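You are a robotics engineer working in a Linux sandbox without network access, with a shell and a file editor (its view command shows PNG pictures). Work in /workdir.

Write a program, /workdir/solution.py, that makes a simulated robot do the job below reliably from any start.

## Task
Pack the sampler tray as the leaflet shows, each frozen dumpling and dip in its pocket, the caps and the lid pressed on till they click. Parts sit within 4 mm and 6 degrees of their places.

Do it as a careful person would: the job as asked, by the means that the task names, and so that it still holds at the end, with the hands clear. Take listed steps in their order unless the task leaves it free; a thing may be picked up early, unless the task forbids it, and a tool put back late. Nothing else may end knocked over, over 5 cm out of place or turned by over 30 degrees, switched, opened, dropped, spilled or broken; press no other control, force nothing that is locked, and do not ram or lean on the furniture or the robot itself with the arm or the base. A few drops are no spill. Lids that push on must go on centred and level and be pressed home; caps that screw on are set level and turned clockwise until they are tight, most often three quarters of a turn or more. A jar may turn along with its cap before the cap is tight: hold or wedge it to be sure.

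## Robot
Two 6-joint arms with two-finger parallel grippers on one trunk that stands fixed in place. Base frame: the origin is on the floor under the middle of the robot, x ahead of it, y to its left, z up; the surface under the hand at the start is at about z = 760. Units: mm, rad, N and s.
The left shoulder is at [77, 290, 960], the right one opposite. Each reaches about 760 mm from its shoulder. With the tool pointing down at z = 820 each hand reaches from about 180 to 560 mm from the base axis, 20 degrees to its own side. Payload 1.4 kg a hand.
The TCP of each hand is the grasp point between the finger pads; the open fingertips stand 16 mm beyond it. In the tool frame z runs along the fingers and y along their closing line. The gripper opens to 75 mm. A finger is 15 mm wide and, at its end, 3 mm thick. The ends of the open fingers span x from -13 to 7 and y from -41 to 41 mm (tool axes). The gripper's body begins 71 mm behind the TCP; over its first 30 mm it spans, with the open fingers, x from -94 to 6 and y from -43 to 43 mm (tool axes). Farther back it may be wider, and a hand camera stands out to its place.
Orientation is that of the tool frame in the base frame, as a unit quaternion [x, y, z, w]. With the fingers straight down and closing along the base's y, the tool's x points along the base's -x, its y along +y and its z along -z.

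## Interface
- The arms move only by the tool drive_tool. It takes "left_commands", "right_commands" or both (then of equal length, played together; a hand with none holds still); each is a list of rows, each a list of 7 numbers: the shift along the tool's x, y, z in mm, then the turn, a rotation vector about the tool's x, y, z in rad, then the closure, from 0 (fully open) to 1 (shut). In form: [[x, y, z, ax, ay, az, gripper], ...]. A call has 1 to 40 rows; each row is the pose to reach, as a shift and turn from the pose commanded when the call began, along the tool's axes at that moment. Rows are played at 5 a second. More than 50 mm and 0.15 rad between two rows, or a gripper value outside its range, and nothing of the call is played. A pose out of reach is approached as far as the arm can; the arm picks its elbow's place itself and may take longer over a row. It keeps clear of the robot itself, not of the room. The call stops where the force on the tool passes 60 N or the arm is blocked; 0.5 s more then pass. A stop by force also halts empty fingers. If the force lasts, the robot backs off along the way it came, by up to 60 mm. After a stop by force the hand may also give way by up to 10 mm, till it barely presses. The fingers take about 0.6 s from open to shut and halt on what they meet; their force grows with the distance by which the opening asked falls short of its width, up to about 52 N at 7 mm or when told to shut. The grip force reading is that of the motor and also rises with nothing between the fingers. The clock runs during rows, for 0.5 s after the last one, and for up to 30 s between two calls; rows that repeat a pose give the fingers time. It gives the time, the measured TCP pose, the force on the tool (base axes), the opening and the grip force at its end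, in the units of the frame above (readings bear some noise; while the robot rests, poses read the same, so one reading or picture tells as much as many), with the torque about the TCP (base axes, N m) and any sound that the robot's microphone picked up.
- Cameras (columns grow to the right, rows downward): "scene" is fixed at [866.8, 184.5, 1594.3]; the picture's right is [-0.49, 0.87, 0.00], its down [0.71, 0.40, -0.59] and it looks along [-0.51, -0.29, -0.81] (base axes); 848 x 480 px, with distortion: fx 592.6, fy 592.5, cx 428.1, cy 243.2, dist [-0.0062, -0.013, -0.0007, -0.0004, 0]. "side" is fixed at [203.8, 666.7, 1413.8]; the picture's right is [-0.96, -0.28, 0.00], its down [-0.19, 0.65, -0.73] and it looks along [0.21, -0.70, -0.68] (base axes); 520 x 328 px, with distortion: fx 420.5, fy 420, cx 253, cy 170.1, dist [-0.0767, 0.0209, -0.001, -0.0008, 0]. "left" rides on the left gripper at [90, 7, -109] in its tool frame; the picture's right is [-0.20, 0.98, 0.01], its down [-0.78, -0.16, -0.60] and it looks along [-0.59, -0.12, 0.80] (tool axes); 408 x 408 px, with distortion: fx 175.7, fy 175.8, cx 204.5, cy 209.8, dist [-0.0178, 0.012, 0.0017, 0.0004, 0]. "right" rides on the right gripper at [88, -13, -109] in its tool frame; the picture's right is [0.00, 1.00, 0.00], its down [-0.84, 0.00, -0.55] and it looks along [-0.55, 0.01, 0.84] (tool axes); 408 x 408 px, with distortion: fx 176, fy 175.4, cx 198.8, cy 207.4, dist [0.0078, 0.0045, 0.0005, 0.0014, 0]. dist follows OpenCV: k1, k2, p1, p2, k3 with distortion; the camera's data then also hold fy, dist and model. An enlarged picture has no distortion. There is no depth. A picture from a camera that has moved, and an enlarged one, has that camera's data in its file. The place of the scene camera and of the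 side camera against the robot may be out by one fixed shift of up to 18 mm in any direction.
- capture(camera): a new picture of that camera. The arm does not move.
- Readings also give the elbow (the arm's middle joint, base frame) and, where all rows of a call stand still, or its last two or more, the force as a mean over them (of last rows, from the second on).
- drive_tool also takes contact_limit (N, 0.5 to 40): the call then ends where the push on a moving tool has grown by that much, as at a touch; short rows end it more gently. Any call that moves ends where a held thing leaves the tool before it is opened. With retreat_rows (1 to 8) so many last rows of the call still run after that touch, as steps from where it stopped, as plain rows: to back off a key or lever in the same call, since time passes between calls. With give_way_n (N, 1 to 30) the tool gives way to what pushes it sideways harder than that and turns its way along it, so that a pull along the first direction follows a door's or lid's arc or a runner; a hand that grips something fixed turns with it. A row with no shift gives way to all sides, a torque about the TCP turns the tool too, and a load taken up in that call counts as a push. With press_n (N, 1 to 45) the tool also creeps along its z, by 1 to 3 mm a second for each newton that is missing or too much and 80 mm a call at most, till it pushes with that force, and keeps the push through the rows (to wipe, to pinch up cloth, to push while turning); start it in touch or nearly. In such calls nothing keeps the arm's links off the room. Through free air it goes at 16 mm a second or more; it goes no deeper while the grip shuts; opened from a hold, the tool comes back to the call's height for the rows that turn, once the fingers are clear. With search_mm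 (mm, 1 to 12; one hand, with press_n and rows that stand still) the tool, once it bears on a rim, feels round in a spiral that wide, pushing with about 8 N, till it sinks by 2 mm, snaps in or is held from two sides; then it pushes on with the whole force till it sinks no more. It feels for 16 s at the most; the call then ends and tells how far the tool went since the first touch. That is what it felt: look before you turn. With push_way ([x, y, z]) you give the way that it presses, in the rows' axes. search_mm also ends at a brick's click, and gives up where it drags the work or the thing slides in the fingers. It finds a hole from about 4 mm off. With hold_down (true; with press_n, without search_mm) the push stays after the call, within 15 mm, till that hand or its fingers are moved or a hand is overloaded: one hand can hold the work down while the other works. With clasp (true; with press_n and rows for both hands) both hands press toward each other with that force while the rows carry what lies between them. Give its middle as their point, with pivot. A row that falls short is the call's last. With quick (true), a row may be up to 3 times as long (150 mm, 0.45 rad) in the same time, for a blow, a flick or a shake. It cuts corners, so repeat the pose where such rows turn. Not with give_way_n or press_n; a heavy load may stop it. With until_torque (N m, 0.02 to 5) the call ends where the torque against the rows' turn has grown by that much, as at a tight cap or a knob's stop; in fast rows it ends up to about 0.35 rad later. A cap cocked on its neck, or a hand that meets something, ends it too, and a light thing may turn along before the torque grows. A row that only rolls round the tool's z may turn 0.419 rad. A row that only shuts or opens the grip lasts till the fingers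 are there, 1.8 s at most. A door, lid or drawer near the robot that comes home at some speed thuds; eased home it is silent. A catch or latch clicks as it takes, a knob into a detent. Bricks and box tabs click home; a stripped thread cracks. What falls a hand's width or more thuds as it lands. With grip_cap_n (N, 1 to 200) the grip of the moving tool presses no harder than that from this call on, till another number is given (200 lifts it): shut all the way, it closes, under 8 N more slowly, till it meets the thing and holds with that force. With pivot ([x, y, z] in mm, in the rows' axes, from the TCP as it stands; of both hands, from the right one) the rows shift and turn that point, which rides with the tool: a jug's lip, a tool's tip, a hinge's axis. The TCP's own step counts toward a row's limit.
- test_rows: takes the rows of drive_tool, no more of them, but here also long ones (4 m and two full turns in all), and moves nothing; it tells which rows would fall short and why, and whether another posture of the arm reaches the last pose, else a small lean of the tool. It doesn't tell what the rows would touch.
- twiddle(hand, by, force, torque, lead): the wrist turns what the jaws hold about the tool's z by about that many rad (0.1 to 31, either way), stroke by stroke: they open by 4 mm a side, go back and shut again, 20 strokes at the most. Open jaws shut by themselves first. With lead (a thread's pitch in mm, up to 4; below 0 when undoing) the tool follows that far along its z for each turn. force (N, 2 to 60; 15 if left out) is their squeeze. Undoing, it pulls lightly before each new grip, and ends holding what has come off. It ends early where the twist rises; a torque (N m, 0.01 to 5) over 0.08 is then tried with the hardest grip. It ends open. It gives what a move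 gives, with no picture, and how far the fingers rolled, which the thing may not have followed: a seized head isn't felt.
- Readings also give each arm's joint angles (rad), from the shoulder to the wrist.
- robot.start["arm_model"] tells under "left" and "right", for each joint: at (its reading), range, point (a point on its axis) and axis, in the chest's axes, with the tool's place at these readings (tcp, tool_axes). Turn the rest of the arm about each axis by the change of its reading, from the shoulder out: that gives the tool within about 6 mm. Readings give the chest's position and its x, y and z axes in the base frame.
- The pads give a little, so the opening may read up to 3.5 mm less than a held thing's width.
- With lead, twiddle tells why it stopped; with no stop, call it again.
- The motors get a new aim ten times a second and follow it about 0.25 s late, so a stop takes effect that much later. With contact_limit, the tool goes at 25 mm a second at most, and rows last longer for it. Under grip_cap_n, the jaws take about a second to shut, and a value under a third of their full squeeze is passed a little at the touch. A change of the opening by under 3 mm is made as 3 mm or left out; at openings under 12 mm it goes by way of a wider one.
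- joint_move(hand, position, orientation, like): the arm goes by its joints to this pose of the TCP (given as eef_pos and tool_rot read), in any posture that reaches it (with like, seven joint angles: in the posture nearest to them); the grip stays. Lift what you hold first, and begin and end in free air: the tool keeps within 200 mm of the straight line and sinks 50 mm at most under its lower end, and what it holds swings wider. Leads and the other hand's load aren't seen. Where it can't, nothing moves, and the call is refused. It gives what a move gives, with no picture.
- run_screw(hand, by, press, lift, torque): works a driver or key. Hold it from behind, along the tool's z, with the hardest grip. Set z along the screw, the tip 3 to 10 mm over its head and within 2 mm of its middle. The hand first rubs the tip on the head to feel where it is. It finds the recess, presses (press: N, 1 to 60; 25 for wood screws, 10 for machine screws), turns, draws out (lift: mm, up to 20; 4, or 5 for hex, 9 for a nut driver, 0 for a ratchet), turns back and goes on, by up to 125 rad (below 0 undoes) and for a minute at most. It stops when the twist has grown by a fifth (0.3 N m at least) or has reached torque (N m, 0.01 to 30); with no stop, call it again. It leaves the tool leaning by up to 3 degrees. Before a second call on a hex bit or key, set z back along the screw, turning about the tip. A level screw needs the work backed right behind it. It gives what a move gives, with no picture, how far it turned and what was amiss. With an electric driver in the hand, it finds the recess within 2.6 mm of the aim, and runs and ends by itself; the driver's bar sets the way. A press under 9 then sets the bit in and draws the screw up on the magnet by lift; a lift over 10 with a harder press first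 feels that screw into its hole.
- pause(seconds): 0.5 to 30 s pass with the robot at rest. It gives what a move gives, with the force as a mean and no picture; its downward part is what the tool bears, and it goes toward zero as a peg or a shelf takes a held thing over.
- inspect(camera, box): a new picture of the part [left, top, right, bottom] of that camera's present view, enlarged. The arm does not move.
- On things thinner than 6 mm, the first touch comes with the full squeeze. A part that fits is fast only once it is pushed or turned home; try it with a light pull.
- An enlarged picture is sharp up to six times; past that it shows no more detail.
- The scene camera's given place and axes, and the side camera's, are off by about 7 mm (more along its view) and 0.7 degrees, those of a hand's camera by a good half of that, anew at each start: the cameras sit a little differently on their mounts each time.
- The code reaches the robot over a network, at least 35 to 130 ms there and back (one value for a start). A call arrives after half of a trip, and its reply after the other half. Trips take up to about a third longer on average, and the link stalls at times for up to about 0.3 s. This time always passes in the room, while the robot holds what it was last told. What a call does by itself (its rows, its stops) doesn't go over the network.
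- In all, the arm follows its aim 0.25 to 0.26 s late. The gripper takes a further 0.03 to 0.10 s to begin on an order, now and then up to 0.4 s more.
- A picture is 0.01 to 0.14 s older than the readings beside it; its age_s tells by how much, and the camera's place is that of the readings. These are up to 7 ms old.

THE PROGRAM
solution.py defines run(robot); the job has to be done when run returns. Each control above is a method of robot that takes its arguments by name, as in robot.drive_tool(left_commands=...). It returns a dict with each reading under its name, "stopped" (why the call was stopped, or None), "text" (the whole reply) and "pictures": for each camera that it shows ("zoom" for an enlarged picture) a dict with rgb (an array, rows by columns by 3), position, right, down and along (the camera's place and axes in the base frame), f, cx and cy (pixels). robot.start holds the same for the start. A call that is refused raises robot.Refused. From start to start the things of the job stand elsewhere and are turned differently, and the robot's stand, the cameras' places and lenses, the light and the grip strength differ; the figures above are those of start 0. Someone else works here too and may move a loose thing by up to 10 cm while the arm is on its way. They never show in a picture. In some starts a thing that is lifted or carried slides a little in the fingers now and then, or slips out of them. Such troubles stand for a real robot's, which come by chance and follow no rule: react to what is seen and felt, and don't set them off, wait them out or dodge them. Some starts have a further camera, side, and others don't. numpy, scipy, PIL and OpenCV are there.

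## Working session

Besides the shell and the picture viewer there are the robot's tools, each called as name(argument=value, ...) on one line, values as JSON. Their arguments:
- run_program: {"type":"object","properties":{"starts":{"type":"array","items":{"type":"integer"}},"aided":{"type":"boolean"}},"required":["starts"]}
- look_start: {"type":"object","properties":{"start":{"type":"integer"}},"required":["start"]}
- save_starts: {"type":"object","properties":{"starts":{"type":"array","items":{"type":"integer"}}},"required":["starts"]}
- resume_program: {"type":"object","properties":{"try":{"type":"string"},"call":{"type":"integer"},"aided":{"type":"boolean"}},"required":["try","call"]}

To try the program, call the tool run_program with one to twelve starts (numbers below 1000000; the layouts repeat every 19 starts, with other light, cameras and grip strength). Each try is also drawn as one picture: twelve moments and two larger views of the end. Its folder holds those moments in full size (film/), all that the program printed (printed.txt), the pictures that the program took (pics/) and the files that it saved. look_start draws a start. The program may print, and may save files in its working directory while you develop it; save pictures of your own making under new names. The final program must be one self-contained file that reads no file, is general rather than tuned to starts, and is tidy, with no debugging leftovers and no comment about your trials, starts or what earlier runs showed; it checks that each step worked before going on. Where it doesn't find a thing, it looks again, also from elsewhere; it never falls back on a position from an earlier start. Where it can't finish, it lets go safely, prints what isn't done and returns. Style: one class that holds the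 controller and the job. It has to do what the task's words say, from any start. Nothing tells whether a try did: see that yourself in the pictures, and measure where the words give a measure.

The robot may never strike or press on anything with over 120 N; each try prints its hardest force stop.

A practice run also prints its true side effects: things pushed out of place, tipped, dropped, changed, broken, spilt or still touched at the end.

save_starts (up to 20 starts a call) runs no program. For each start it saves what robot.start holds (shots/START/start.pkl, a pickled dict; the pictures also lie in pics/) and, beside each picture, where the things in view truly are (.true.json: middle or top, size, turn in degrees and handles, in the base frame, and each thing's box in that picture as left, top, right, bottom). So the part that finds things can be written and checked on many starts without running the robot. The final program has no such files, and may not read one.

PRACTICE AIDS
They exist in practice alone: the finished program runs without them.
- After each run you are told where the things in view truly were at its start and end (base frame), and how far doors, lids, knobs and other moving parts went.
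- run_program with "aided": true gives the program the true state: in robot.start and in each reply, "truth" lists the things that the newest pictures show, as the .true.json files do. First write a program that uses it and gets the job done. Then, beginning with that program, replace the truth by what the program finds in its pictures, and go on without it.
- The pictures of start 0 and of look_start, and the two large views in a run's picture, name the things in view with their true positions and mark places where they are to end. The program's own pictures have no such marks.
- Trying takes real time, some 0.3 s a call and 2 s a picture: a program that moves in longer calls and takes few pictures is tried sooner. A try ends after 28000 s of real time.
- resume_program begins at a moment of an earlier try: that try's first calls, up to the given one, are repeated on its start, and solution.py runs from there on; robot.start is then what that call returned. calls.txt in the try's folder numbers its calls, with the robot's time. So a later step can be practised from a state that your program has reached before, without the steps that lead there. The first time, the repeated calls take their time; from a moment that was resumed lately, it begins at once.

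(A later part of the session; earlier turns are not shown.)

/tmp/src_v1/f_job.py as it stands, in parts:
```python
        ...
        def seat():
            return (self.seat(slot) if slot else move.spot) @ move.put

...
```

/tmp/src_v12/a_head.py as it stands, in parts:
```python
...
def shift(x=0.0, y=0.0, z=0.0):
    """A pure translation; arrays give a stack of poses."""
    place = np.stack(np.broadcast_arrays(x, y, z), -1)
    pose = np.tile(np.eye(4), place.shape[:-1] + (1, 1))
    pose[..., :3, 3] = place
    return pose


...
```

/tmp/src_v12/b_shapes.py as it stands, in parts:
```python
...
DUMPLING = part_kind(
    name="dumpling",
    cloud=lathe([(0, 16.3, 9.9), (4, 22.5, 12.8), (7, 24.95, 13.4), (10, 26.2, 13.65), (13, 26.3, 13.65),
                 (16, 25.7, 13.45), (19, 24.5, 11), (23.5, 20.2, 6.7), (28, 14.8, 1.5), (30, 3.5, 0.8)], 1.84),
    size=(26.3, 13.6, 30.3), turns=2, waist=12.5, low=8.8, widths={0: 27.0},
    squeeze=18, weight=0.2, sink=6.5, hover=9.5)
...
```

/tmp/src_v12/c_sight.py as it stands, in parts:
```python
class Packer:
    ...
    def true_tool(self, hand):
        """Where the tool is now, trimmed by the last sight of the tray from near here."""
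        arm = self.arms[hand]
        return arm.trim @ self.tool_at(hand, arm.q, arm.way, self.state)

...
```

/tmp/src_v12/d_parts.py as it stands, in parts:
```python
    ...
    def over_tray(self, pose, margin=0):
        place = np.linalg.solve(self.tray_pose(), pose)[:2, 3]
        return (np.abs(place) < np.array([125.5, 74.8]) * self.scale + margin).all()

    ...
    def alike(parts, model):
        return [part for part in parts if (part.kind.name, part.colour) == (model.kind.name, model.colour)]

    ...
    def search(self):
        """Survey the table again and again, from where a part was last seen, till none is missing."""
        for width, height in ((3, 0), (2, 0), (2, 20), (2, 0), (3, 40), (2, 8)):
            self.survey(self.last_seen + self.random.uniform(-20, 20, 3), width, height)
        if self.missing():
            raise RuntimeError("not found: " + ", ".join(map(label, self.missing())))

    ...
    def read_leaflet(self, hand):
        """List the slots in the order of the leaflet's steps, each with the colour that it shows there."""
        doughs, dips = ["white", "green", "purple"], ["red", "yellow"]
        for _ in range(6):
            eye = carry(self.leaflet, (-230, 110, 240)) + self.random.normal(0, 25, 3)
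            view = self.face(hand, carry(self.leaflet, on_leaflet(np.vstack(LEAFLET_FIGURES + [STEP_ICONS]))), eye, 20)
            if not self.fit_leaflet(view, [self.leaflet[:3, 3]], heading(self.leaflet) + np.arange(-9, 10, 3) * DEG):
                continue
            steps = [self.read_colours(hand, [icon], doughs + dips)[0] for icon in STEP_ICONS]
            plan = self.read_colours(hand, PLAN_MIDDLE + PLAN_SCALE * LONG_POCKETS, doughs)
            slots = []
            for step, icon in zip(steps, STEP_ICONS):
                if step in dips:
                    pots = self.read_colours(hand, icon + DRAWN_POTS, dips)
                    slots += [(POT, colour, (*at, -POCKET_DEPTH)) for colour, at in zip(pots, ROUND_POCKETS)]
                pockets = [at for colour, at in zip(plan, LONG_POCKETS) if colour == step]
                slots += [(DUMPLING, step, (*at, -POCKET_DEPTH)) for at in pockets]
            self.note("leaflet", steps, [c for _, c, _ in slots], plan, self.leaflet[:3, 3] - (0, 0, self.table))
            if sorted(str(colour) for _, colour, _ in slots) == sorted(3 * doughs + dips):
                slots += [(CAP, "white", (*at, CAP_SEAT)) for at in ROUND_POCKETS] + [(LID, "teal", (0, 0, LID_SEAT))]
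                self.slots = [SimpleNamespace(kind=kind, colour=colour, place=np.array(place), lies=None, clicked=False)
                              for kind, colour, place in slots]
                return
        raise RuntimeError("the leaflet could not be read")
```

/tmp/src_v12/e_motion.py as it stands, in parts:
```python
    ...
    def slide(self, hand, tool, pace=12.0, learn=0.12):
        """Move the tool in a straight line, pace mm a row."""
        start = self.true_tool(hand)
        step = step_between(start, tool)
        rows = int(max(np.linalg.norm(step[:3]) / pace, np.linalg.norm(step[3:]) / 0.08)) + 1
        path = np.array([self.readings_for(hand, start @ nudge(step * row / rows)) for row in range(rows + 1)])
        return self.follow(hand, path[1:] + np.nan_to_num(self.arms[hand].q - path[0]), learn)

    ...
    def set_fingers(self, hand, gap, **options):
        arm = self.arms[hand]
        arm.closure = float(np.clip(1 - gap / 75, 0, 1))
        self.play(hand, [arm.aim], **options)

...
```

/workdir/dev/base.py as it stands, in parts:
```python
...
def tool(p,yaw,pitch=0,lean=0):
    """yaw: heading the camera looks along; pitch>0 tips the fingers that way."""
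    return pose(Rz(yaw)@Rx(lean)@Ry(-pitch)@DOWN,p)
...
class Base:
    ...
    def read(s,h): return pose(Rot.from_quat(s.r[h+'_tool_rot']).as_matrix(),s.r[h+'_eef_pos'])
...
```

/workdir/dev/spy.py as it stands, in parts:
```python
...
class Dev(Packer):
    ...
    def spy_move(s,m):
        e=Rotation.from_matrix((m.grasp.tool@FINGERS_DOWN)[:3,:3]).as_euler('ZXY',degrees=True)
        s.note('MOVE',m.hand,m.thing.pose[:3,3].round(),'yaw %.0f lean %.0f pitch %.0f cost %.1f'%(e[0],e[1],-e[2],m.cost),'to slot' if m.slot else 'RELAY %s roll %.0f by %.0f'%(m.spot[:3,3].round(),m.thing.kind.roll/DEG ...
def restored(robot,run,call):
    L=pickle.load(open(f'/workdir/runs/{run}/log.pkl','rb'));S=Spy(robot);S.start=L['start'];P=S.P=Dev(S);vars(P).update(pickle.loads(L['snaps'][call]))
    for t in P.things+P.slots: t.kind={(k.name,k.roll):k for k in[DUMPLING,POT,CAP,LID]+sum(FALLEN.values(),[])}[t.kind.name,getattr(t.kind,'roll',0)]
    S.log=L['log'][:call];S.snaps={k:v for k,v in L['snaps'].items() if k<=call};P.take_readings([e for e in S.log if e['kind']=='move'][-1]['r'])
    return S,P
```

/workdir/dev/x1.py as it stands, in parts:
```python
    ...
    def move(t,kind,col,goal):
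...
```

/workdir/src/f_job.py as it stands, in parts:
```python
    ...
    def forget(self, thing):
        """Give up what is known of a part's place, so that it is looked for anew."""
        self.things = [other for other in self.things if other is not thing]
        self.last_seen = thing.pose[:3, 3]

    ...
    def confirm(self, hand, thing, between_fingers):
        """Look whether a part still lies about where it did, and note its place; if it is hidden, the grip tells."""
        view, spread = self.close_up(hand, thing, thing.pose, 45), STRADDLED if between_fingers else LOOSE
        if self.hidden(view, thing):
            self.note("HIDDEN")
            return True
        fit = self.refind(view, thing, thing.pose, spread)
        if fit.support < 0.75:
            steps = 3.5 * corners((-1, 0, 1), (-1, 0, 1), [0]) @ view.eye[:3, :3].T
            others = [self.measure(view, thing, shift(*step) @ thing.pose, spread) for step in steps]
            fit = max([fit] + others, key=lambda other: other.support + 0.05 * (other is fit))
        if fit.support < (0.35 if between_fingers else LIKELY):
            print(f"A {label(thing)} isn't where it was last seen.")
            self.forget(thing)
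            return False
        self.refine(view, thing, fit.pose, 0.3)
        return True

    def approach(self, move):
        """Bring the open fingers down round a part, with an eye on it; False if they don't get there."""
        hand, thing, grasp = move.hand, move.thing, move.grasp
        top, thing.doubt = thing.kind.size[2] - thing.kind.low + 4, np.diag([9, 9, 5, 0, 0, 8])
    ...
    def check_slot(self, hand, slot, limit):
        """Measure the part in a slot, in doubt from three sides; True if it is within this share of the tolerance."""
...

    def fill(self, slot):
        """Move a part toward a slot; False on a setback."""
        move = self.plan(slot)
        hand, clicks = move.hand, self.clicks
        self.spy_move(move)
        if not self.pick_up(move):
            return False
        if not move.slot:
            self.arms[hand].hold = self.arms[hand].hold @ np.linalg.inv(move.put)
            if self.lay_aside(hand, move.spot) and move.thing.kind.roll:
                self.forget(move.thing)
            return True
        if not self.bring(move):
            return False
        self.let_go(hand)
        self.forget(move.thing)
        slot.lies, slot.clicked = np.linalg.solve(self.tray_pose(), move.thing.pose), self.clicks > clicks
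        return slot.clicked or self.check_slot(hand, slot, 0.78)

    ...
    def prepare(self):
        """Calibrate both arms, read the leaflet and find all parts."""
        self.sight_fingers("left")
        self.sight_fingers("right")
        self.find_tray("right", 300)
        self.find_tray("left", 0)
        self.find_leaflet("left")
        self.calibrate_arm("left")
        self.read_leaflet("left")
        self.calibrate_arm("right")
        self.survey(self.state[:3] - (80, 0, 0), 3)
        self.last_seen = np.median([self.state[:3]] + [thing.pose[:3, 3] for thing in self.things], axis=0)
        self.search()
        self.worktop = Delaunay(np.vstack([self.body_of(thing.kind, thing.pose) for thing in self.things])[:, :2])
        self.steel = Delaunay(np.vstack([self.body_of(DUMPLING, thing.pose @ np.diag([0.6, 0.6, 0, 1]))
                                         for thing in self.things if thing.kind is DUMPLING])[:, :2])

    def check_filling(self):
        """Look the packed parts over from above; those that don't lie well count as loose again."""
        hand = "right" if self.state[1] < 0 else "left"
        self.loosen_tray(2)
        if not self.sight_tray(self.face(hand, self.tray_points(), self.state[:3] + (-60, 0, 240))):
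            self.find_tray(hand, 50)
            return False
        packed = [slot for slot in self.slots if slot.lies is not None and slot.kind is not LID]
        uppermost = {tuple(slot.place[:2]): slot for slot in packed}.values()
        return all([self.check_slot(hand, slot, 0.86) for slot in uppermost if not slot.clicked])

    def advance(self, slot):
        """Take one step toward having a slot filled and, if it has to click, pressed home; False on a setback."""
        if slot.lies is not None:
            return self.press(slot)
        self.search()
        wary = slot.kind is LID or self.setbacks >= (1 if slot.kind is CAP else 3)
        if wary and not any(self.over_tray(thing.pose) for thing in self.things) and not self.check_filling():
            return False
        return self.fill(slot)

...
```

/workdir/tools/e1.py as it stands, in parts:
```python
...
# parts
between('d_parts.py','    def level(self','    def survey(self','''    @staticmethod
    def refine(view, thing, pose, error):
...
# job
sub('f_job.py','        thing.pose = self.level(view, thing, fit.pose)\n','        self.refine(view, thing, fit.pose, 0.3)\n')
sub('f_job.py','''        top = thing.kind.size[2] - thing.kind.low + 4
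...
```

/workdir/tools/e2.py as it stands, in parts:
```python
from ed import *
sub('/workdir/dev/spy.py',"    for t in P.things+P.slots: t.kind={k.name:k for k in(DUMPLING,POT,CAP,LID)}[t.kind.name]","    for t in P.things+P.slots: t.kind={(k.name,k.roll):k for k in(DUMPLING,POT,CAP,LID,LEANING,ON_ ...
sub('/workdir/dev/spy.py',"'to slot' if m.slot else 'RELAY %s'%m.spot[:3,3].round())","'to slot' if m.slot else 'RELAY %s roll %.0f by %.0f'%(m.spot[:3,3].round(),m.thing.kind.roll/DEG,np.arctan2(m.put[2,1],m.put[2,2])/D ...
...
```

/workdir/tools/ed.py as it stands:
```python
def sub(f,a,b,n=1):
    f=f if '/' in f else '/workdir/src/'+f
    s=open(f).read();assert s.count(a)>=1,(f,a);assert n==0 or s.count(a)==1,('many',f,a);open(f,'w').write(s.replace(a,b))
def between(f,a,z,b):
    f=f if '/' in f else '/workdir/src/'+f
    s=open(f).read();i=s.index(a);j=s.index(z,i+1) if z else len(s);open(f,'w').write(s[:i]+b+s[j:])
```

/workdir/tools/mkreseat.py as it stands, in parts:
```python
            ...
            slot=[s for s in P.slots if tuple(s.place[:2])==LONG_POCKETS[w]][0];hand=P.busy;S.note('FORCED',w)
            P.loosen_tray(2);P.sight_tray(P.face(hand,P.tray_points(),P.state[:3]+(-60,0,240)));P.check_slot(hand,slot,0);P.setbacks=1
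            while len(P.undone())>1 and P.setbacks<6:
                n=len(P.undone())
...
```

```bash
cd /workdir/runs && grep -E "MOVE|gripped" 031_start110/notes.txt | cut -c1-130 | head -44; python - <<'E'
import glob,re,numpy as np
R=[]
for f in glob.glob('03[01]_*/notes.txt')+glob.glob('036*/notes.txt'):
    m=None
    for l in open(f):
        if 'MOVE' in l: m=re.search(r'lean (\S+) pitch (\S+) cost (\S+)',l)
        if 'gripped' in l and m:
            w=l.split('gripped')[1].replace('[',' ').replace(']',' ').split()
            if 25<float(w[1])<28.5: R.append([abs(float(m[1])),float(m[2]),float(w[0])-float(w[1]),float(w[4])])
R=np.array(R)
for a in np.unique(R[:,0]):
    r=R[R[:,0]==a];print(a,len(r),'gap',r[:,2].mean().round(1),r[:,2].min().round(1),'dz',r[:,3].mean().round(1),r[:,3].min())
E
```

```text
234 #141 MOVE right [440. 205. 761.] yaw 0 lean -24 pitch 18 cost 12.8 to slot
256 #152 gripped 19.8 26.266336710102575 [ 0.13  4.59 -6.59  0.01  0.    0.  ]
282 #167 MOVE left [447. 213. 762.] yaw -0 lean 6 pitch 6 cost 12.9 RELAY [424. -10. 758.] roll 0 by 0
301 #179 gripped 25.8 26.266336710102575 [-0.08  0.43  1.21  0.   -0.    0.01]
314 #187 MOVE right [425. -11. 757.] yaw -0 lean -18 pitch 12 cost 8.1 to slot
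336 #198 gripped 26.4 26.266336710102575 [-0.6  -0.26 -1.46 -0.   -0.   -0.  ]
350 #210 MOVE left [513. 182. 761.] yaw 0 lean 9 pitch 42 cost 5.9 to slot
368 #219 gripped 26.1 26.255112719421344 [-0.81 -0.83  1.27 -0.    0.    0.02]
430 #281 MOVE left [566. 205. 762.] yaw -0 lean 0 pitch 30 cost 2.2 to slot
440 #289 gripped 25.2 26.264397122478982 [ 0.13  0.68 -0.87 -0.    0.   -0.  ]
467 #310 MOVE right [466. 107. 762.] yaw -0 lean 18 pitch -0 cost 48.4 to slot
489 #321 gripped 26.7 26.264126278390943 [ 0.27 -0.26  0.33 -0.   -0.   -0.  ]
500 #332 MOVE left [509. 108. 763.] yaw -0 lean 0 pitch 6 cost 12.2 RELAY [479. 113. 761.] roll 0 by 0
520 #341 gripped 25.2 26.269540108016994 [ 0.62  0.84  1.26  0.   -0.   -0.  ]
534 #349 MOVE right [478. 112. 762.] yaw -0 lean -9 pitch 42 cost 9.5 to slot
555 #359 gripped 26.4 26.269540108016994 [-0.34 -0.41  1.15  0.   -0.    0.  ]
586 #387 MOVE left [585. 109. 763.] yaw -0 lean 0 pitch 30 cost 4.2 RELAY [ 441. -120.  757.] roll 0 by 0
608 #399 gripped 25.2 26.269274131519303 [ 0.93 -0.17 -0.25 -0.    0.    0.01]
622 #409 MOVE right [ 443. -122.  756.] yaw 0 lean -3 pitch 6 cost 1.0 to slot
639 #419 gripped 25.5 26.269274131519303 [-0.44 -0.57 -1.28  0.   -0.    0.  ]
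653 #430 MOVE left [476. 246. 762.] yaw -0 lean 6 pitch 42 cost 8.1 to slot
673 #440 gripped 26.1 26.268076635708724 [-1.    0.48  1.09  0.    0.    0.  ]
688 #453 MOVE left [426. 150. 762.] yaw -0 lean 0 pitch 24 cost 40.6 RELAY [ 424. -118.  757.] roll 0 by 0
717 #467 MOVE left [501. 165. 761.] yaw -0 lean 0 pitch 24 cost 40.7 RELAY [ 423. -137.  757.] roll 0 by 0
731 #476 gripped 24.9 26.270688746017843 [ 0.25 -1.48  0.02 -0.   -0.   -0.  ]
744 #485 MOVE right [ 424. -138.  757.] yaw -0 lean 9 pitch -0 cost 37.7 to slot
764 #495 gripped 25.8 26.270688746017843 [ 0.33 -0.32 -1.01  0.   -0.    0.  ]
788 #518 MOVE left [552. 262. 763.] yaw -0 lean 0 pitch 24 cost 4.8 RELAY [ 453. -104.  757.] roll 0 by 0
808 #528 gripped 25.2 26.266924970800947 [-0.58  0.33  0.03 -0.   -0.    0.  ]
820 #535 MOVE right [ 454. -105.  757.] yaw -0 lean 6 pitch -0 cost 1.8 to slot
837 #546 gripped 25.8 26.266924970800947 [-0.69 -1.36 -0.22 -0.   -0.   -0.  ]
856 #564 MOVE right [ 465. -173.  758.] yaw -0 lean 0 pitch 30 cost 2.7 to slot
867 #573 gripped 31.8 32.297609816705354 [-0.67 -0.35  0.57 -0.    0.   -0.  ]
884 #588 MOVE right [436. -54. 758.] yaw -0 lean 0 pitch 24 cost 0.7 to slot
895 #597 gripped 31.5 32.29552250896863 [ 0.48  0.07  0.05 -0.   -0.    0.  ]
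908 #609 MOVE right [ 429. -232.  757.] yaw -0 lean 0 pitch 30 cost 1.2 to slot
918 #617 gripped 35.7 36.18831048444206 [-0.18  0.27  0.07 -0.   -0.   -0.  ]
955 #648 MOVE right [ 497. -393.  758.] yaw -0 lean 0 pitch 18 cost 0.6 to slot
965 #656 gripped 35.7 36.190023645723564 [-0.52 -0.17 -0.16 -0.   -0.    0.  ]
1007 #701 MOVE right [ 668. -357.  757.] yaw -0 lean 0 pitch 42 cost 6.0 RELAY [ 545. -353.  757.] roll 0 by 0
1024 #710 gripped 14.7 14.972779814529696 [ 0.43 -0.9  -1.77  0.   -0.01 -0.  ]
1053 #736 MOVE right [ 548. -353.  757.] yaw 90 lean 0 pitch 24 cost 1.9 to slot
1077 #759 gripped 56.4 56.997133863099265 [ 0.37 -0.22  1.4  -0.   -0.    0.  ]
0.0 143 gap -1.0 -1.4 dz -0.2 -3.73
3.0 89 gap -0.8 -1.2 dz -0.2 -3.0
6.0 50 gap -0.5 -0.9 dz -0.1 -2.87
9.0 16 gap -0.2 -0.7 dz 0.3 -2.21
12.0 1 gap -0.8 -0.8 dz -2.0 -2.03
18.0 4 gap 0.4 0.1 dz -0.6 -1.46
24.0 2 gap -4.0 -6.5 dz -5.0 -6.59
```

```bash
cd /workdir/runs/040_start110 && python -c "
import cv2,glob,numpy as np
T=[]
for n in (767,769,773,776,803,829,848,1002,1073):
    f=sorted(glob.glob('v%04d_confirm*'%n))[0];im=cv2.imread(f);s=400/max(im.shape[:2]);im=cv2.resize(im,None,fx=s,fy=s);t=np.zeros((400,400,3),np.uint8);t[:im.shape[0],:im.shape[1]]=im;cv2.putText(t,str(n),(3,16),0,.6,(0,255,255),2);T.append(t)
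cv2.imwrite('/workdir/view/b.png',np.vstack([np.hstack(T[i:i+3]) for i in (0,3,6)]))"
```

```text
(no output)
```

View /workdir/view/b.png

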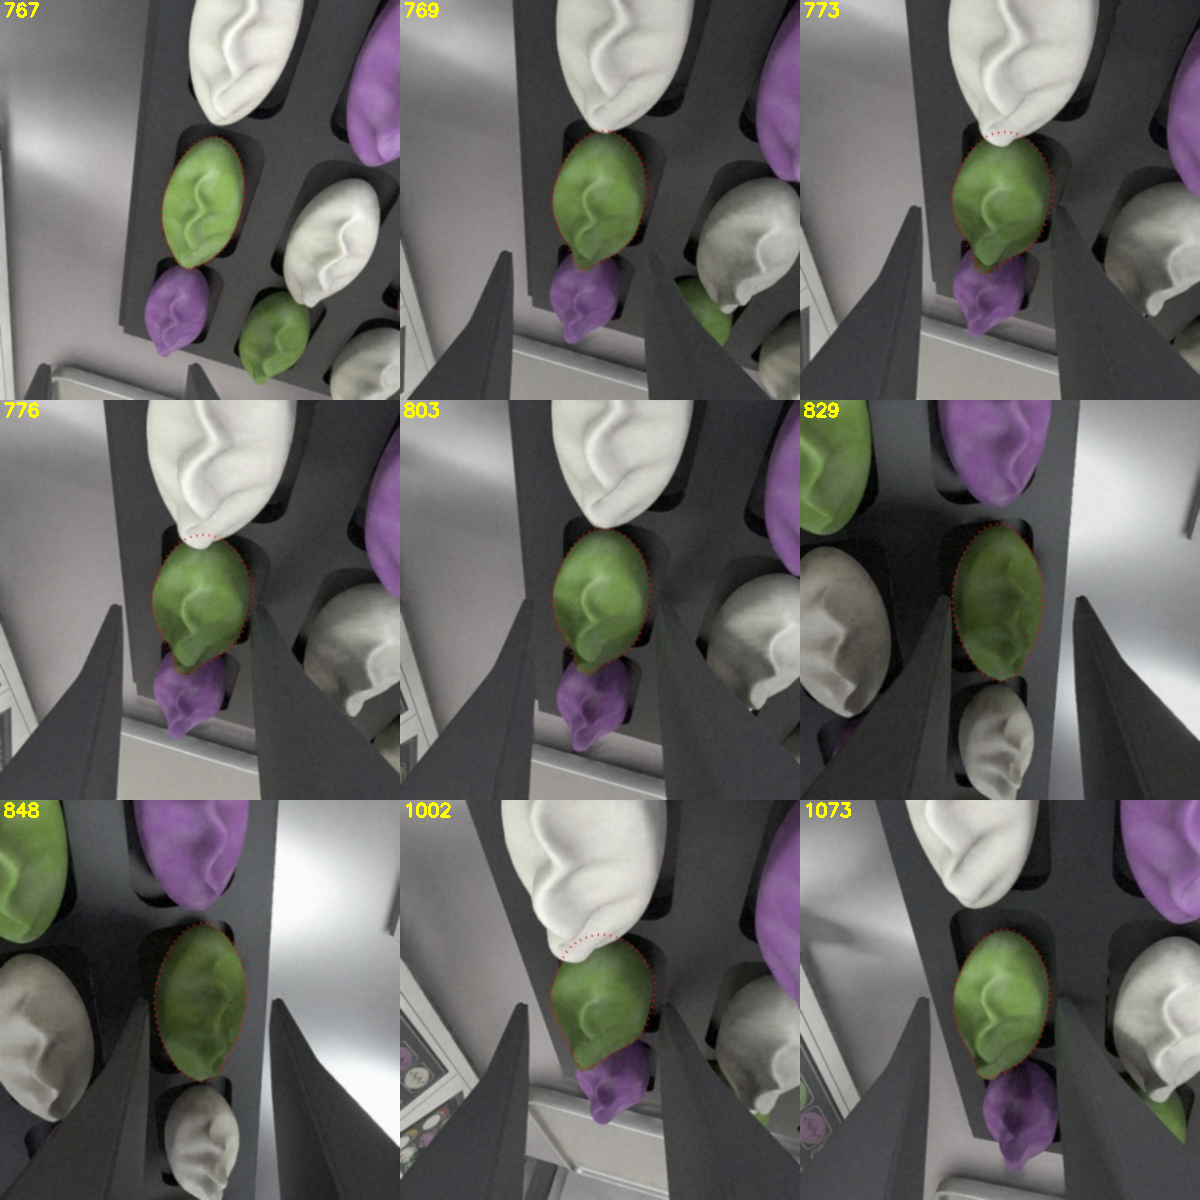

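```bash
cd /workdir/tools && python - <<'E'
from ed import *
if 'def let_pass' not in open('/workdir/src/f_job.py').read():
    sub('f_job.py','self.check_slot(hand, slot, 0.86) for slot in uppermost','self.check_slot(hand, slot, slot.leeway) for slot in uppermost')
    sub('f_job.py','''    def advance(self, slot):
''','''    def let_pass(self, slot, thing):
        """Leave a part that resists being set better in its slot; False if it is outside even the full tolerance."""
        self.forget(thing)
        slot.leeway = 1
        return self.check_slot(self.busy, slot, 0.95)

    def advance(self, slot):
''')
    sub('f_job.py','''        self.search()
        wary =''','''        self.search()
        if slot.kind is DUMPLING and self.setbacks in (3, 6, 9):
            for thing in self.alike(self.things, slot):
                if np.linalg.norm((thing.pose - self.seat(slot))[:3, 3]) < 8:
                    return self.let_pass(slot, thing)
        wary =''')
    sub('d_parts.py','''                self.slots = [SimpleNamespace(kind=kind, colour=colour, place=np.array(place), lies=None, clicked=False)
                              for kind, colour, place in slots]''','''                self.slots = [SimpleNamespace(kind=kind, colour=colour, place=np.array(place), leeway=0.88,
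                                              lies=None, clicked=False) for kind, colour, place in slots]''')
    sub('/workdir/dev/spy.py',"    S.log=L['log'][:call]","    for t in P.slots: t.leeway=getattr(t,'leeway',.88)\n    S.log=L['log'][:call]")
E
python mkreseat.py 31:110:690:1250 31:89:523:43862 30:83:745:45123
```

```text
(no output)
```

resume_program(try="031_start110", call=690)

```text
start 110: the program ran to its end; ended at 1325 s after 196 calls; force stops 0; side effects: none; picture: runs/042_start110/film.png
truly, at the start (base frame, mm): black sampler tray middle [592.0, -115.0, 763.0], turned -77.0 degrees; frozen white dumpling middle [442.0, 201.0, 776.0], turned 129.0 degrees; frozen white dumpling middle [566.0, 201.0, 776.0], turned 68.0 degrees; frozen white dumpling middle [514.0, 180.0, 776.0], turned -70.0 degrees; frozen green dumpling middle [585.0, 107.0, 776.0], turned -164.0 degrees; frozen green dumpling middle [467.0, 105.0, 776.0], turned -62.0 degrees; frozen green dumpling middle [510.0, 105.0, 776.0], turned -107.0 degrees; frozen purple dumpling middle [552.0, 259.0, 776.0], turned 51.0 degrees; frozen purple dumpling middle [428.0, 148.0, 776.0], turned 32.0 degrees; frozen purple dumpling middle [477.0, 243.0, 776.0], turned 6.0 degrees; red dip pot middle [437.0, -56.0, 771.0], turned 100.0 degrees; yellow dip pot middle [466.0, -175.0, 771.0], turned 130.0 degrees; white pot cap middle [496.0, -395.0, 762.0], turned 139.0 degrees; white pot cap middle [430.0, -233.0, 762.0], turned 177.0 degrees; clear sampler lid middle [668.0, -359.0, 788.0], turned -157.0 degrees; frozen dumpling tray middle [508.0, 169.0, 763.0], turned -74.0 degrees
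truly, at the end (base frame, mm): black sampler tray middle [586.0, -116.0, 763.0], turned -75.0 degrees; frozen white dumpling middle [644.0, -147.0, 781.0], turned 61.0 degrees; frozen white dumpling middle [524.0, -45.0, 777.0], turned -75.0 degrees; frozen white dumpling middle [581.0, -92.0, 777.0], turned -75.0 degrees; frozen green dumpling middle [554.0, -162.0, 777.0], turned -75.0 degrees; frozen green dumpling middle [622.0, -82.0, 777.0], turned -74.0 degrees; frozen green dumpling middle [566.0, -38.0, 777.0], turned 105.0 degrees; frozen purple dumpling middle [538.0, -104.0, 777.0], turned -74.0 degrees; frozen purple dumpling middle [596.0, -151.0, 777.0], turned -74.0 degrees; frozen purple dumpling middle [607.0, -25.0, 777.0], turned -77.0 degrees; red dip pot middle [580.0, -211.0, 775.0], turned 106.0 degrees; yellow dip pot middle [638.0, -195.0, 775.0], turned 155.0 degrees; white pot cap middle [580.0, -211.0, 788.0], turned 148.0 degrees; white pot cap middle [638.0, -195.0, 788.0], turned 154.0 degrees; clear sampler lid middle [668.0, -359.0, 788.0], turned -157.0 degrees
A green dumpling doesn't sit well enough in its place.
A green dumpling isn't where it was last seen.
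setback
A green dumpling isn't where it was last seen.
setback
pocket 1 undone 1
A white dumpling doesn't sit well enough in its place.
The fingers didn't close squarely on a white dumpling.
setback
A move fell short: stopped in row 4 (right hand): the held thing left the tool; the commanded pose is now the measured one
A white dumpling slipped out of the fingers.
setback
A white dumpling doesn't sit well enough in its place.
setback
A white dumpling isn't where it was last seen.
setback
A move fell short: stopped in row 1 (right hand): the held thing left the tool; the commanded pose is now the measured one
The fingers didn't close squarely on a white dumpling.
setback
pocket 2 undone 2
```

resume_program(try="030_start83", call=745)

```text
start 83: the program ran to its end; ended at 1354 s after 230 calls; force stops 0; side effects: none; picture: runs/043_start83/film.png
truly, at the start (base frame, mm): black sampler tray middle [536.0, -120.0, 768.0], turned -83.0 degrees; frozen white dumpling middle [470.0, 301.0, 781.0], turned 104.0 degrees; frozen white dumpling middle [498.0, 134.0, 781.0], turned -175.0 degrees; frozen white dumpling middle [440.0, 161.0, 781.0], turned -20.0 degrees; frozen green dumpling middle [591.0, 236.0, 781.0], turned 29.0 degrees; frozen green dumpling middle [514.0, 202.0, 781.0], turned 38.0 degrees; frozen green dumpling middle [582.0, 179.0, 781.0], turned 149.0 degrees; frozen purple dumpling middle [532.0, 288.0, 781.0], turned 139.0 degrees; frozen purple dumpling middle [457.0, 206.0, 781.0], turned 158.0 degrees; frozen purple dumpling middle [559.0, 130.0, 781.0], turned -173.0 degrees; red dip pot middle [416.0, -33.0, 775.0], turned 4.0 degrees; yellow dip pot middle [433.0, 59.0, 775.0], turned 11.0 degrees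; white pot cap middle [369.0, -222.0, 767.0], turned -66.0 degrees; white pot cap middle [382.0, -148.0, 767.0], turned 104.0 degrees; clear sampler lid middle [487.0, -453.0, 792.0], turned 87.0 degrees; frozen dumpling tray middle [521.0, 209.0, 768.0], turned -102.0 degrees
truly, at the end (base frame, mm): black sampler tray middle [532.0, -119.0, 768.0], turned -82.0 degrees; frozen white dumpling middle [480.0, -44.0, 782.0], turned 97.0 degrees; frozen white dumpling middle [529.0, -97.0, 782.0], turned 98.0 degrees; frozen white dumpling middle [579.0, -149.0, 782.0], turned -81.0 degrees; frozen green dumpling middle [572.0, -92.0, 782.0], turned 97.0 degrees; frozen green dumpling middle [496.0, -161.0, 782.0], turned -82.0 degrees; frozen green dumpling middle [520.0, -38.0, 782.0], turned 99.0 degrees; frozen purple dumpling middle [488.0, -103.0, 782.0], turned 98.0 degrees; frozen purple dumpling middle [539.0, -156.0, 782.0], turned 98.0 degrees; frozen purple dumpling middle [562.0, -32.0, 782.0], turned 96.0 degrees; red dip pot middle [516.0, -213.0, 780.0], turned 42.0 degrees; yellow dip pot middle [575.0, -204.0, 780.0], turned 8.0 degrees; white pot cap middle [575.0, -204.0, 793.0], turned -62.0 degrees; white pot cap middle [516.0, -213.0, 793.0], turned 76.0 degrees; clear sampler lid middle [487.0, -453.0, 792.0], turned 87.0 degrees; frozen dumpling tray middle [521.0, 209.0, 768.0], turned -102.0 degrees
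A white dumpling doesn't sit well enough in its place.
pocket 4 undone 1
A purple dumpling doesn't sit well enough in its place.
pocket 5 undone 1
A green dumpling doesn't sit well enough in its place.
pocket 1 undone 1
A white dumpling doesn't sit well enough in its place.
pocket 2 undone 1
A green dumpling doesn't sit well enough in its place.
pocket 3 undone 1
```

```bash
cd /workdir/runs && grep -E "FORCED|MOVE|HIDDEN|gripped|confirm|LOCATED|TEXT| check |lower|held" 042_start110/notes.txt | cut -c1-150 | head -70; grep -E "FORCED|MOVE|HIDDEN|gripped" 043_start83/notes.txt | cut -c1-150
```

```text
1005 #690 FORCED 1
1007 #693 check green dumpling 0.47 [-0.36  0.91  0.18 -0.12 -0.2  -0.06]
1011 #696 check green dumpling 0.79 [-0.5   1.1   0.34  0.39 -0.19  0.33]
1017 #699 check green dumpling 0.87 [-0.49  1.11  0.4   0.28  0.39  0.7 ]
1035 #709 LOCATED green dumpling 0 [620.51 -82.34   5.82] [0.77 0.58 0.65 0.65 0.68 0.69 0.63]
1035 #709 MOVE left [621. -82. 763.] yaw -0 lean 12 pitch 48 cost 84.0 to slot
1049 #712     confirm_greendumpling sup 0.65 shown 1.00 sur 0.3 [-1.2  0.3 -0.4  0.  -0.1  0. ] sc 0.68 
1052 #715     confirm_greendumpling sup 0.43 shown 1.00 sur 0.6 [ 1.4 -0.5 -0.5 -0.   0.2 -3.2] sc 0.49 
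1078 #730 LOCATED green dumpling 0 [620.38 -83.15   5.59] [0.75 0.6  0.68 0.67 0.67 0.66 0.67]
1078 #730 MOVE left [620. -83. 763.] yaw -0 lean 12 pitch 48 cost 85.8 to slot
1092 #733     confirm_greendumpling sup 0.66 shown 1.00 sur 0.4 [-2.4  0.5  0.2  0.  -0.1  0. ] sc 0.67 
1094 #735     confirm_greendumpling sup 0.45 shown 1.00 sur 0.6 [ 0.8  0.4 -0.7  0.   0.1 -0.3] sc 0.51 
1120 #750 LOCATED green dumpling 0 [620.18 -81.86   5.46] [0.73 0.64 0.53 0.67 0.61 0.61 0.67]
1120 #751 check green dumpling 0.87 [-0.06  1.02  0.31  0.01  0.46  0.51]
1120 #751 FORCED 2
1124 #754 check white dumpling 0.8 [-0.54  1.13  0.19 -0.03 -0.05 -0.43]
1129 #757 check white dumpling 0.86 [-0.46  1.16  0.2  -0.18 -0.04 -1.1 ]
1132 #760 check white dumpling 0.86 [-0.52  1.35  0.14  0.27  0.24  0.08]
1148 #770 LOCATED white dumpling 0 [ 636.47 -140.15    5.5 ] [0.94 0.67 0.78 0.77 0.87 0.89 0.74]
1148 #770 MOVE right [ 636. -140.  763.] yaw -0 lean 18 pitch -0 cost 89.2 to slot
1158 #772     confirm_whitedumpling sup 1.00 shown 0.98 sur 0.5 [-0.4  1.   1.5  0.   0.   0.2] sc 1.04 
1161 #775     confirm_whitedumpling sup 1.00 shown 0.90 sur 0.1 [-0.5 -0.6  0.1  0.  -0.   0.1] sc 0.99 
1176 #791     confirm_whitedumpling sup 0.96 shown 0.87 sur 1.1 [-1.  -1.3 -1.  -0.   0.  -0.4] sc 0.94 
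1178 #792 gripped 20.4 26.255781592788363 [-1.22  0.01 -6.65  0.01  0.   -0.  ]
1200 #806 LOCATED white dumpling 0 [ 638.63 -138.86    4.89] [0.8  0.73 0.67 0.76 0.73 0.67 0.74]
1200 #806 MOVE right [ 639. -139.  762.] yaw -0 lean 18 pitch -0 cost 90.6 to slot
1211 #808     confirm_whitedumpling sup 1.02 shown 1.00 sur 0.7 [-3.2  0.6  1.6  0.   0.  -0. ] sc 1.08 
1214 #811     confirm_whitedumpling sup 1.01 shown 0.92 sur 0.2 [-0.4 -1.1  0.1  0.   0.   0.1] sc 1.02 
1218 #816     confirm_whitedumpling sup 0.93 shown 1.00 sur 1.8 [ 1.1  0.5  2.5  0.  -0.  -0. ] sc 1.00 
1220 #817 gripped 24.6 26.255781592788363 [ 1.06  0.87 -1.67  0.01 -0.   -0.  ]
1221 #818 TEXT stopped in row 4 (right hand): the held thing left the tool; the commanded pose is now the measured one ['stopped in row 4 (right hand)
1246 #832 LOCATED white dumpling 35 [ 639.27 -139.63    4.4 ] [0.89 0.87 0.78 0.97 0.78 0.66 0.99]
1246 #833 check white dumpling 1.03 [-1.72  6.36  0.19  0.35  0.4   4.66]
1252 #836 check white dumpling 0.91 [ 0.8   6.69  0.34  0.41 -0.41  4.78]
1256 #839 check white dumpling 1.03 [-0.8   6.57  0.28  0.39  0.28  4.96]
1272 #849 LOCATED white dumpling 35 [ 640.15 -139.19    4.83] [0.88 0.71 0.82 0.71 0.91 0.97 0.66]
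1272 #849 MOVE right [ 640. -139.  762.] yaw 90 lean -9 pitch 36 cost 17.1 RELAY [ 426. -209.  757.] roll 35 by -35
1276 #851     confirm_whitedumpling35a sup 0.97 shown 1.00 sur 0.8 [ 1.1 -2.5  1.5  0.7 -4.5 -4.2] sc 1.04 
1278 #854     confirm_whitedumpling35a sup 0.86 shown 1.00 sur 1.3 [-2.4 -3.7  1.  -0.   8.2 14.2] sc 0.93 
1283 #859     confirm_whitedumpling35a sup 0.00 shown 0.95 sur 2.5 [ 0.7 -1.5  1.9  8.  -1.6  0.3] sc 0.23 
1302 #872 LOCATED white dumpling 35 [ 642.77 -136.52    2.9 ] [0.86 0.9  0.82 0.98 0.81 0.68 1.02]
1302 #872 MOVE right [ 643. -137.  760.] yaw 90 lean -9 pitch 24 cost 19.3 RELAY [ 427. -221.  757.] roll 35 by -35
1307 #874     confirm_whitedumpling35a sup 0.98 shown 1.00 sur 2.2 [ 0.5 -3.3  5.7  3.2  2.6  4. ] sc 1.05 
1309 #876     confirm_whitedumpling35a sup 0.95 shown 1.00 sur 0.5 [ 0.7 -3.5  0.3 -0.2 -1.9 -0.4] sc 1.00 
1311 #879     confirm_whitedumpling35a sup 0.55 shown 1.00 sur 2.2 [-0.2 -0.3  2.5  5.6  0.5  0.2] sc 0.64 
1314 #880 TEXT stopped in row 1 (right hand): the held thing left the tool; the commanded pose is now the measured one ['stopped in row 1 (right hand)
1314 #880 gripped 25.2 50.38098159566999 [ -0.33 -12.65 -12.18  -0.04   0.01   0.11]
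1041 #745 FORCED 4
1067 #764 MOVE right [530. -96. 773.] yaw -0 lean 3 pitch -0 cost 7.0 to slot
1088 #777 gripped 25.0 25.9063307720818 [-0.04 -0.05 -0.05  0.   -0.01 -0.01]
1099 #788 FORCED 5
1124 #807 MOVE right [ 539. -156.  772.] yaw -0 lean 0 pitch -0 cost 6.7 to slot
1152 #827 gripped 24.8 25.902578101190336 [-0.4   1.25 -0.31  0.01  0.01 -0.  ]
1163 #838 FORCED 1
1189 #857 MOVE right [572. -94. 772.] yaw -0 lean -6 pitch 42 cost 14.7 to slot
1200 #864 HIDDEN
1201 #865 gripped 25.2 25.90286938459396 [-0.11 -1.17 -3.12 -0.01 -0.    0.  ]
1215 #878 FORCED 2
1249 #897 MOVE right [ 580. -151.  772.] yaw -0 lean 6 pitch -0 cost 12.4 to slot
1270 #910 gripped 25.3 25.90888494917765 [-1.26  0.03  0.21  0.01 -0.01 -0.  ]
1283 #923 FORCED 3
1308 #942 MOVE right [523. -42. 771.] yaw -0 lean 3 pitch -0 cost 8.9 to slot
1326 #952 gripped 24.8 25.91411195020324 [ 0.33 -0.45 -0.67  0.   -0.   -0.  ]
```

```bash
cd /workdir/tools && python - <<'E'
from ed import *
sub('f_job.py','''        if slot.kind is DUMPLING and self.setbacks in (3, 6, 9):
            for thing in self.alike(self.things, slot):
                if np.linalg.norm((thing.pose - self.seat(slot))[:3, 3]) < 8:
                    return self.let_pass(slot, thing)
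''','')
between('f_job.py','    def let_pass','    def advance','')
sub('f_job.py','''    def fill(self, slot):
''','''    def let_pass(self, slot, thing):
        """Leave a part that is hard to set better in its slot; False if it is outside even the full tolerance."""
        self.forget(thing)
        slot.leeway = 1
        return self.check_slot(self.busy, slot, 0.95)

    def fill(self, slot):
''')
sub('f_job.py','''        self.spy_move(move)
''','''        self.spy_move(move)
        hard = self.setbacks in (3, 6, 9) or (move.cost > 40 and slot.leeway < 1)
        if hard and slot.kind is DUMPLING and np.linalg.norm((move.thing.pose - self.seat(slot))[:3, 3]) < 6:
            return self.let_pass(slot, move.thing)
''')
sub('f_job.py','''            return False
        self.set_fingers(hand, 0, grip_cap_n=kind.squeeze)
''','''            return False
        if kind is DUMPLING and self.over_tray(thing.pose) and abs(grasp.tool[2, 1]) > 0.18:
            # The upper finger of a leaning hand only gets low enough if the lower one touches the tray.
            self.set_fingers(hand, grasp.width + 7)
            self.slide(hand, shift(z=-4) @ self.true_tool(hand), learn=0)
        self.set_fingers(hand, 0, grip_cap_n=kind.squeeze)
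''')
sub('/workdir/tools/mkreseat.py',"P.setbacks=1\n","P.setbacks=1;slot.leeway=1\n")
E
python mkreseat.py 31:110:690:2102 31:91:740:2102
```

```text
(no output)
```

resume_program(try="031_start110", call=690)

```text
start 110: the program ran to its end; ended at 1733 s after 462 calls; force stops 0; side effects: none; picture: runs/044_start110/film.png
truly, at the start (base frame, mm): black sampler tray middle [592.0, -115.0, 763.0], turned -77.0 degrees; frozen white dumpling middle [442.0, 201.0, 776.0], turned 129.0 degrees; frozen white dumpling middle [566.0, 201.0, 776.0], turned 68.0 degrees; frozen white dumpling middle [514.0, 180.0, 776.0], turned -70.0 degrees; frozen green dumpling middle [585.0, 107.0, 776.0], turned -164.0 degrees; frozen green dumpling middle [467.0, 105.0, 776.0], turned -62.0 degrees; frozen green dumpling middle [510.0, 105.0, 776.0], turned -107.0 degrees; frozen purple dumpling middle [552.0, 259.0, 776.0], turned 51.0 degrees; frozen purple dumpling middle [428.0, 148.0, 776.0], turned 32.0 degrees; frozen purple dumpling middle [477.0, 243.0, 776.0], turned 6.0 degrees; red dip pot middle [437.0, -56.0, 771.0], turned 100.0 degrees; yellow dip pot middle [466.0, -175.0, 771.0], turned 130.0 degrees; white pot cap middle [496.0, -395.0, 762.0], turned 139.0 degrees; white pot cap middle [430.0, -233.0, 762.0], turned 177.0 degrees; clear sampler lid middle [668.0, -359.0, 788.0], turned -157.0 degrees; frozen dumpling tray middle [508.0, 169.0, 763.0], turned -74.0 degrees
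truly, at the end (base frame, mm): black sampler tray middle [586.0, -116.0, 763.0], turned -75.0 degrees; frozen white dumpling middle [637.0, -142.0, 777.0], turned 105.0 degrees; frozen white dumpling middle [523.0, -45.0, 777.0], turned -75.0 degrees; frozen white dumpling middle [580.0, -93.0, 777.0], turned -75.0 degrees; frozen green dumpling middle [553.0, -162.0, 777.0], turned -75.0 degrees; frozen green dumpling middle [621.0, -83.0, 777.0], turned -74.0 degrees; frozen green dumpling middle [565.0, -38.0, 777.0], turned 105.0 degrees; frozen purple dumpling middle [537.0, -104.0, 777.0], turned -75.0 degrees; frozen purple dumpling middle [595.0, -151.0, 777.0], turned -74.0 degrees; frozen purple dumpling middle [606.0, -23.0, 777.0], turned -75.0 degrees; red dip pot middle [579.0, -211.0, 775.0], turned 105.0 degrees; yellow dip pot middle [638.0, -195.0, 775.0], turned 154.0 degrees; white pot cap middle [579.0, -211.0, 788.0], turned 148.0 degrees; white pot cap middle [638.0, -195.0, 788.0], turned 154.0 degrees; clear sampler lid middle [668.0, -359.0, 788.0], turned -157.0 degrees
A white dumpling doesn't sit well enough in its place.
A move fell short: stopped in row 4 (right hand): the held thing left the tool; the commanded pose is now the measured one
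A white dumpling slipped out of the fingers.
setback
The fingers didn't close squarely on a white dumpling.
setback
pocket 2 undone 1
A green dumpling doesn't sit well enough in its place.
A green dumpling isn't where it was last seen.
setback
A green dumpling isn't where it was last seen.
setback
pocket 1 undone 1
A purple dumpling doesn't sit well enough in its place.
A purple dumpling doesn't sit well enough in its place.
setback
A purple dumpling doesn't sit well enough in its place.
setback
pocket 0 undone 1
A white dumpling doesn't sit well enough in its place.
pocket 2 undone 1
```

```bash
cd /workdir/runs && grep -E "FORCED|MOVE|HIDDEN|gripped|LOCATED|TEXT| check |lower" 044_start110/notes.txt | cut -c1-130 | head -90
```

```text
1005 #690 FORCED 2
1007 #693 check white dumpling 0.7 [-0.76  0.84  0.1  -0.   -0.1  -1.4 ]
1012 #696 check white dumpling 0.86 [-0.78  1.21  0.2  -0.04 -0.18 -1.26]
1018 #699 check white dumpling 1.01 [-0.73  1.35  0.4   0.18  0.44 -0.43]
1036 #709 LOCATED white dumpling 0 [ 635.97 -140.09    5.85] [0.89 0.7  0.81 0.76 0.82 0.84 0.75]
1036 #709 MOVE right [ 636. -140.  763.] yaw -0 lean 18 pitch -0 cost 88.6 to slot
1059 #725 gripped 24.6 26.26127894814711 [ 0.35  0.1  -0.82  0.    0.   -0.  ]
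1061 #726 TEXT stopped in row 4 (right hand): the held thing left the tool; the commanded pose is now the measured one ['stopped i
1082 #741 LOCATED white dumpling 0 [ 636.14 -140.42    5.55] [0.89 0.8  0.72 0.81 0.79 0.69 0.84]
1082 #741 MOVE right [ 636. -140.  763.] yaw -0 lean 18 pitch -0 cost 91.0 to slot
1103 #754 gripped 21.9 26.26127894814711 [ 1.74 -0.4  -4.11 -0.   -0.02 -0.  ]
1127 #768 LOCATED white dumpling 0 [ 637.59 -138.3     5.4 ] [0.91 0.81 0.69 0.83 0.8  0.73 0.84]
1127 #768 MOVE right [ 638. -138.  762.] yaw -0 lean -18 pitch -0 cost 92.9 to slot
1127 #769 check white dumpling 1.03 [-1.67  1.66  0.27  0.2   0.18  5.33]
1138 #772 check white dumpling 0.98 [-1.35  1.75  0.32  0.25 -0.41  5.24]
1142 #775 check white dumpling 0.93 [-1.44  1.58  0.07  0.27 -0.22  5.82]
1142 #775 FORCED 1
1145 #778 check green dumpling 0.45 [-0.59  0.79  0.09 -0.15  0.01  0.93]
1149 #781 check green dumpling 0.48 [-0.75  0.16  0.18  0.02 -0.1   0.62]
1152 #784 check green dumpling 0.56 [-0.49  0.42  0.23 -0.01  0.04  0.16]
1168 #794 LOCATED green dumpling 0 [621.58 -82.64   4.9 ] [0.72 0.59 0.66 0.64 0.68 0.65 0.63]
1168 #794 MOVE left [622. -83. 762.] yaw -0 lean 12 pitch 48 cost 85.9 to slot
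1212 #818 LOCATED green dumpling 0 [621.55 -82.49   5.26] [0.69 0.59 0.62 0.62 0.62 0.65 0.6 ]
1212 #818 MOVE left [622. -82. 762.] yaw -0 lean 12 pitch 48 cost 87.3 to slot
1488 #975 LOCATED green dumpling 0 [621.46 -81.87   5.79] [0.72 0.65 0.53 0.69 0.5  0.5  0.66]
1488 #975 MOVE left [621. -82. 763.] yaw -0 lean 12 pitch 48 cost 88.4 to slot
1488 #976 check green dumpling 0.88 [-0.59  0.9   0.23  0.08  0.19  0.53]
1488 #976 FORCED 0
1498 #979 check purple dumpling 0.5 [-0.31  0.58  0.15 -0.11  0.08 -2.2 ]
1501 #982 check purple dumpling 0.56 [ 0.42  0.31  0.13 -0.1   0.01 -2.25]
1504 #985 check purple dumpling 0.57 [ 0.81  0.23  0.09  0.09 -0.21 -2.73]
1526 #999 LOCATED purple dumpling 0 [606.27 -24.87   5.19] [0.75 0.65 0.6  0.66 0.64 0.72 0.65]
1526 #999 MOVE left [606. -25. 762.] yaw -0 lean 0 pitch 48 cost 9.5 to slot
1559 #1022 gripped 25.2 26.261658598709342 [-0.43 -0.5  -2.72 -0.01  0.01 -0.01]
1572 #1034 lower 0 [-0.47  0.56  0.54 -0.02  0.13 -0.15] [2.5, -1.1, -0.2] 25.2
1575 #1037 check purple dumpling 0.54 [-5.59  1.49 -0.01  0.2  -0.13  1.57]
1578 #1040 check purple dumpling 0.66 [-3.68  1.54  0.08  0.25 -0.3   3.04]
1581 #1043 check purple dumpling 0.39 [-3.62  1.03  0.11  0.18  0.24  2.27]
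1596 #1053 LOCATED purple dumpling 0 [603.85 -20.5    4.42] [0.7  0.59 0.62 0.64 0.64 0.62 0.6 ]
1596 #1053 MOVE left [604. -20. 761.] yaw -0 lean 0 pitch 48 cost 12.6 to slot
1617 #1068 gripped 25.2 26.267051897238584 [ 0.64 -0.53 -1.78 -0.    0.01  0.01]
1628 #1078 lower 0 [ 0.27  1.72 -1.25  0.24 -0.15  0.02] [2.4, -0.8, 1.4] 25.2
1630 #1081 check purple dumpling 0.61 [-3.7   1.96 -0.08 -0.11 -0.44 -0.28]
1633 #1084 check purple dumpling 0.54 [-2.18  1.62  0.22  0.19 -0.61  0.4 ]
1637 #1087 check purple dumpling 0.33 [-1.63  2.31  0.25 -0.18  0.02 -1.07]
1650 #1096 LOCATED purple dumpling 0 [606.25 -23.22   5.34] [0.72 0.55 0.58 0.66 0.63 0.6  0.64]
1650 #1096 MOVE left [606. -23. 762.] yaw -0 lean 3 pitch 42 cost 16.1 to slot
1650 #1097 check purple dumpling 0.56 [-1.65  0.73  0.11 -0.13 -0.02 -0.46]
1650 #1097 FORCED 2
1658 #1100 check white dumpling 0.59 [-1.48  1.14  0.06  0.01 -0.17  4.67]
1662 #1103 check white dumpling 0.73 [-1.64  1.46  0.03 -0.07 -0.38  5.36]
1666 #1106 check white dumpling 0.88 [-1.57  1.5   0.2   0.2  -0.33  5.16]
1680 #1115 LOCATED white dumpling 0 [ 636.45 -137.79    3.74] [0.77 0.63 0.62 0.7  0.67 0.67 0.65]
1680 #1115 MOVE right [ 636. -138.  760.] yaw -0 lean -18 pitch 6 cost 92.7 to slot
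1703 #1127 gripped 26.4 26.251378865596774 [-0.74 -0.17 -1.57 -0.01  0.01 -0.  ]
1724 #1147 lower 0 [ 0.09  0.48  1.41 -0.08 -0.02 -0.21] [-1.1, -1.2, 0.0] 26.1
1726 #1150 check white dumpling 1.03 [ 0.39  0.62  0.23 -0.05  0.19 -0.28]
```

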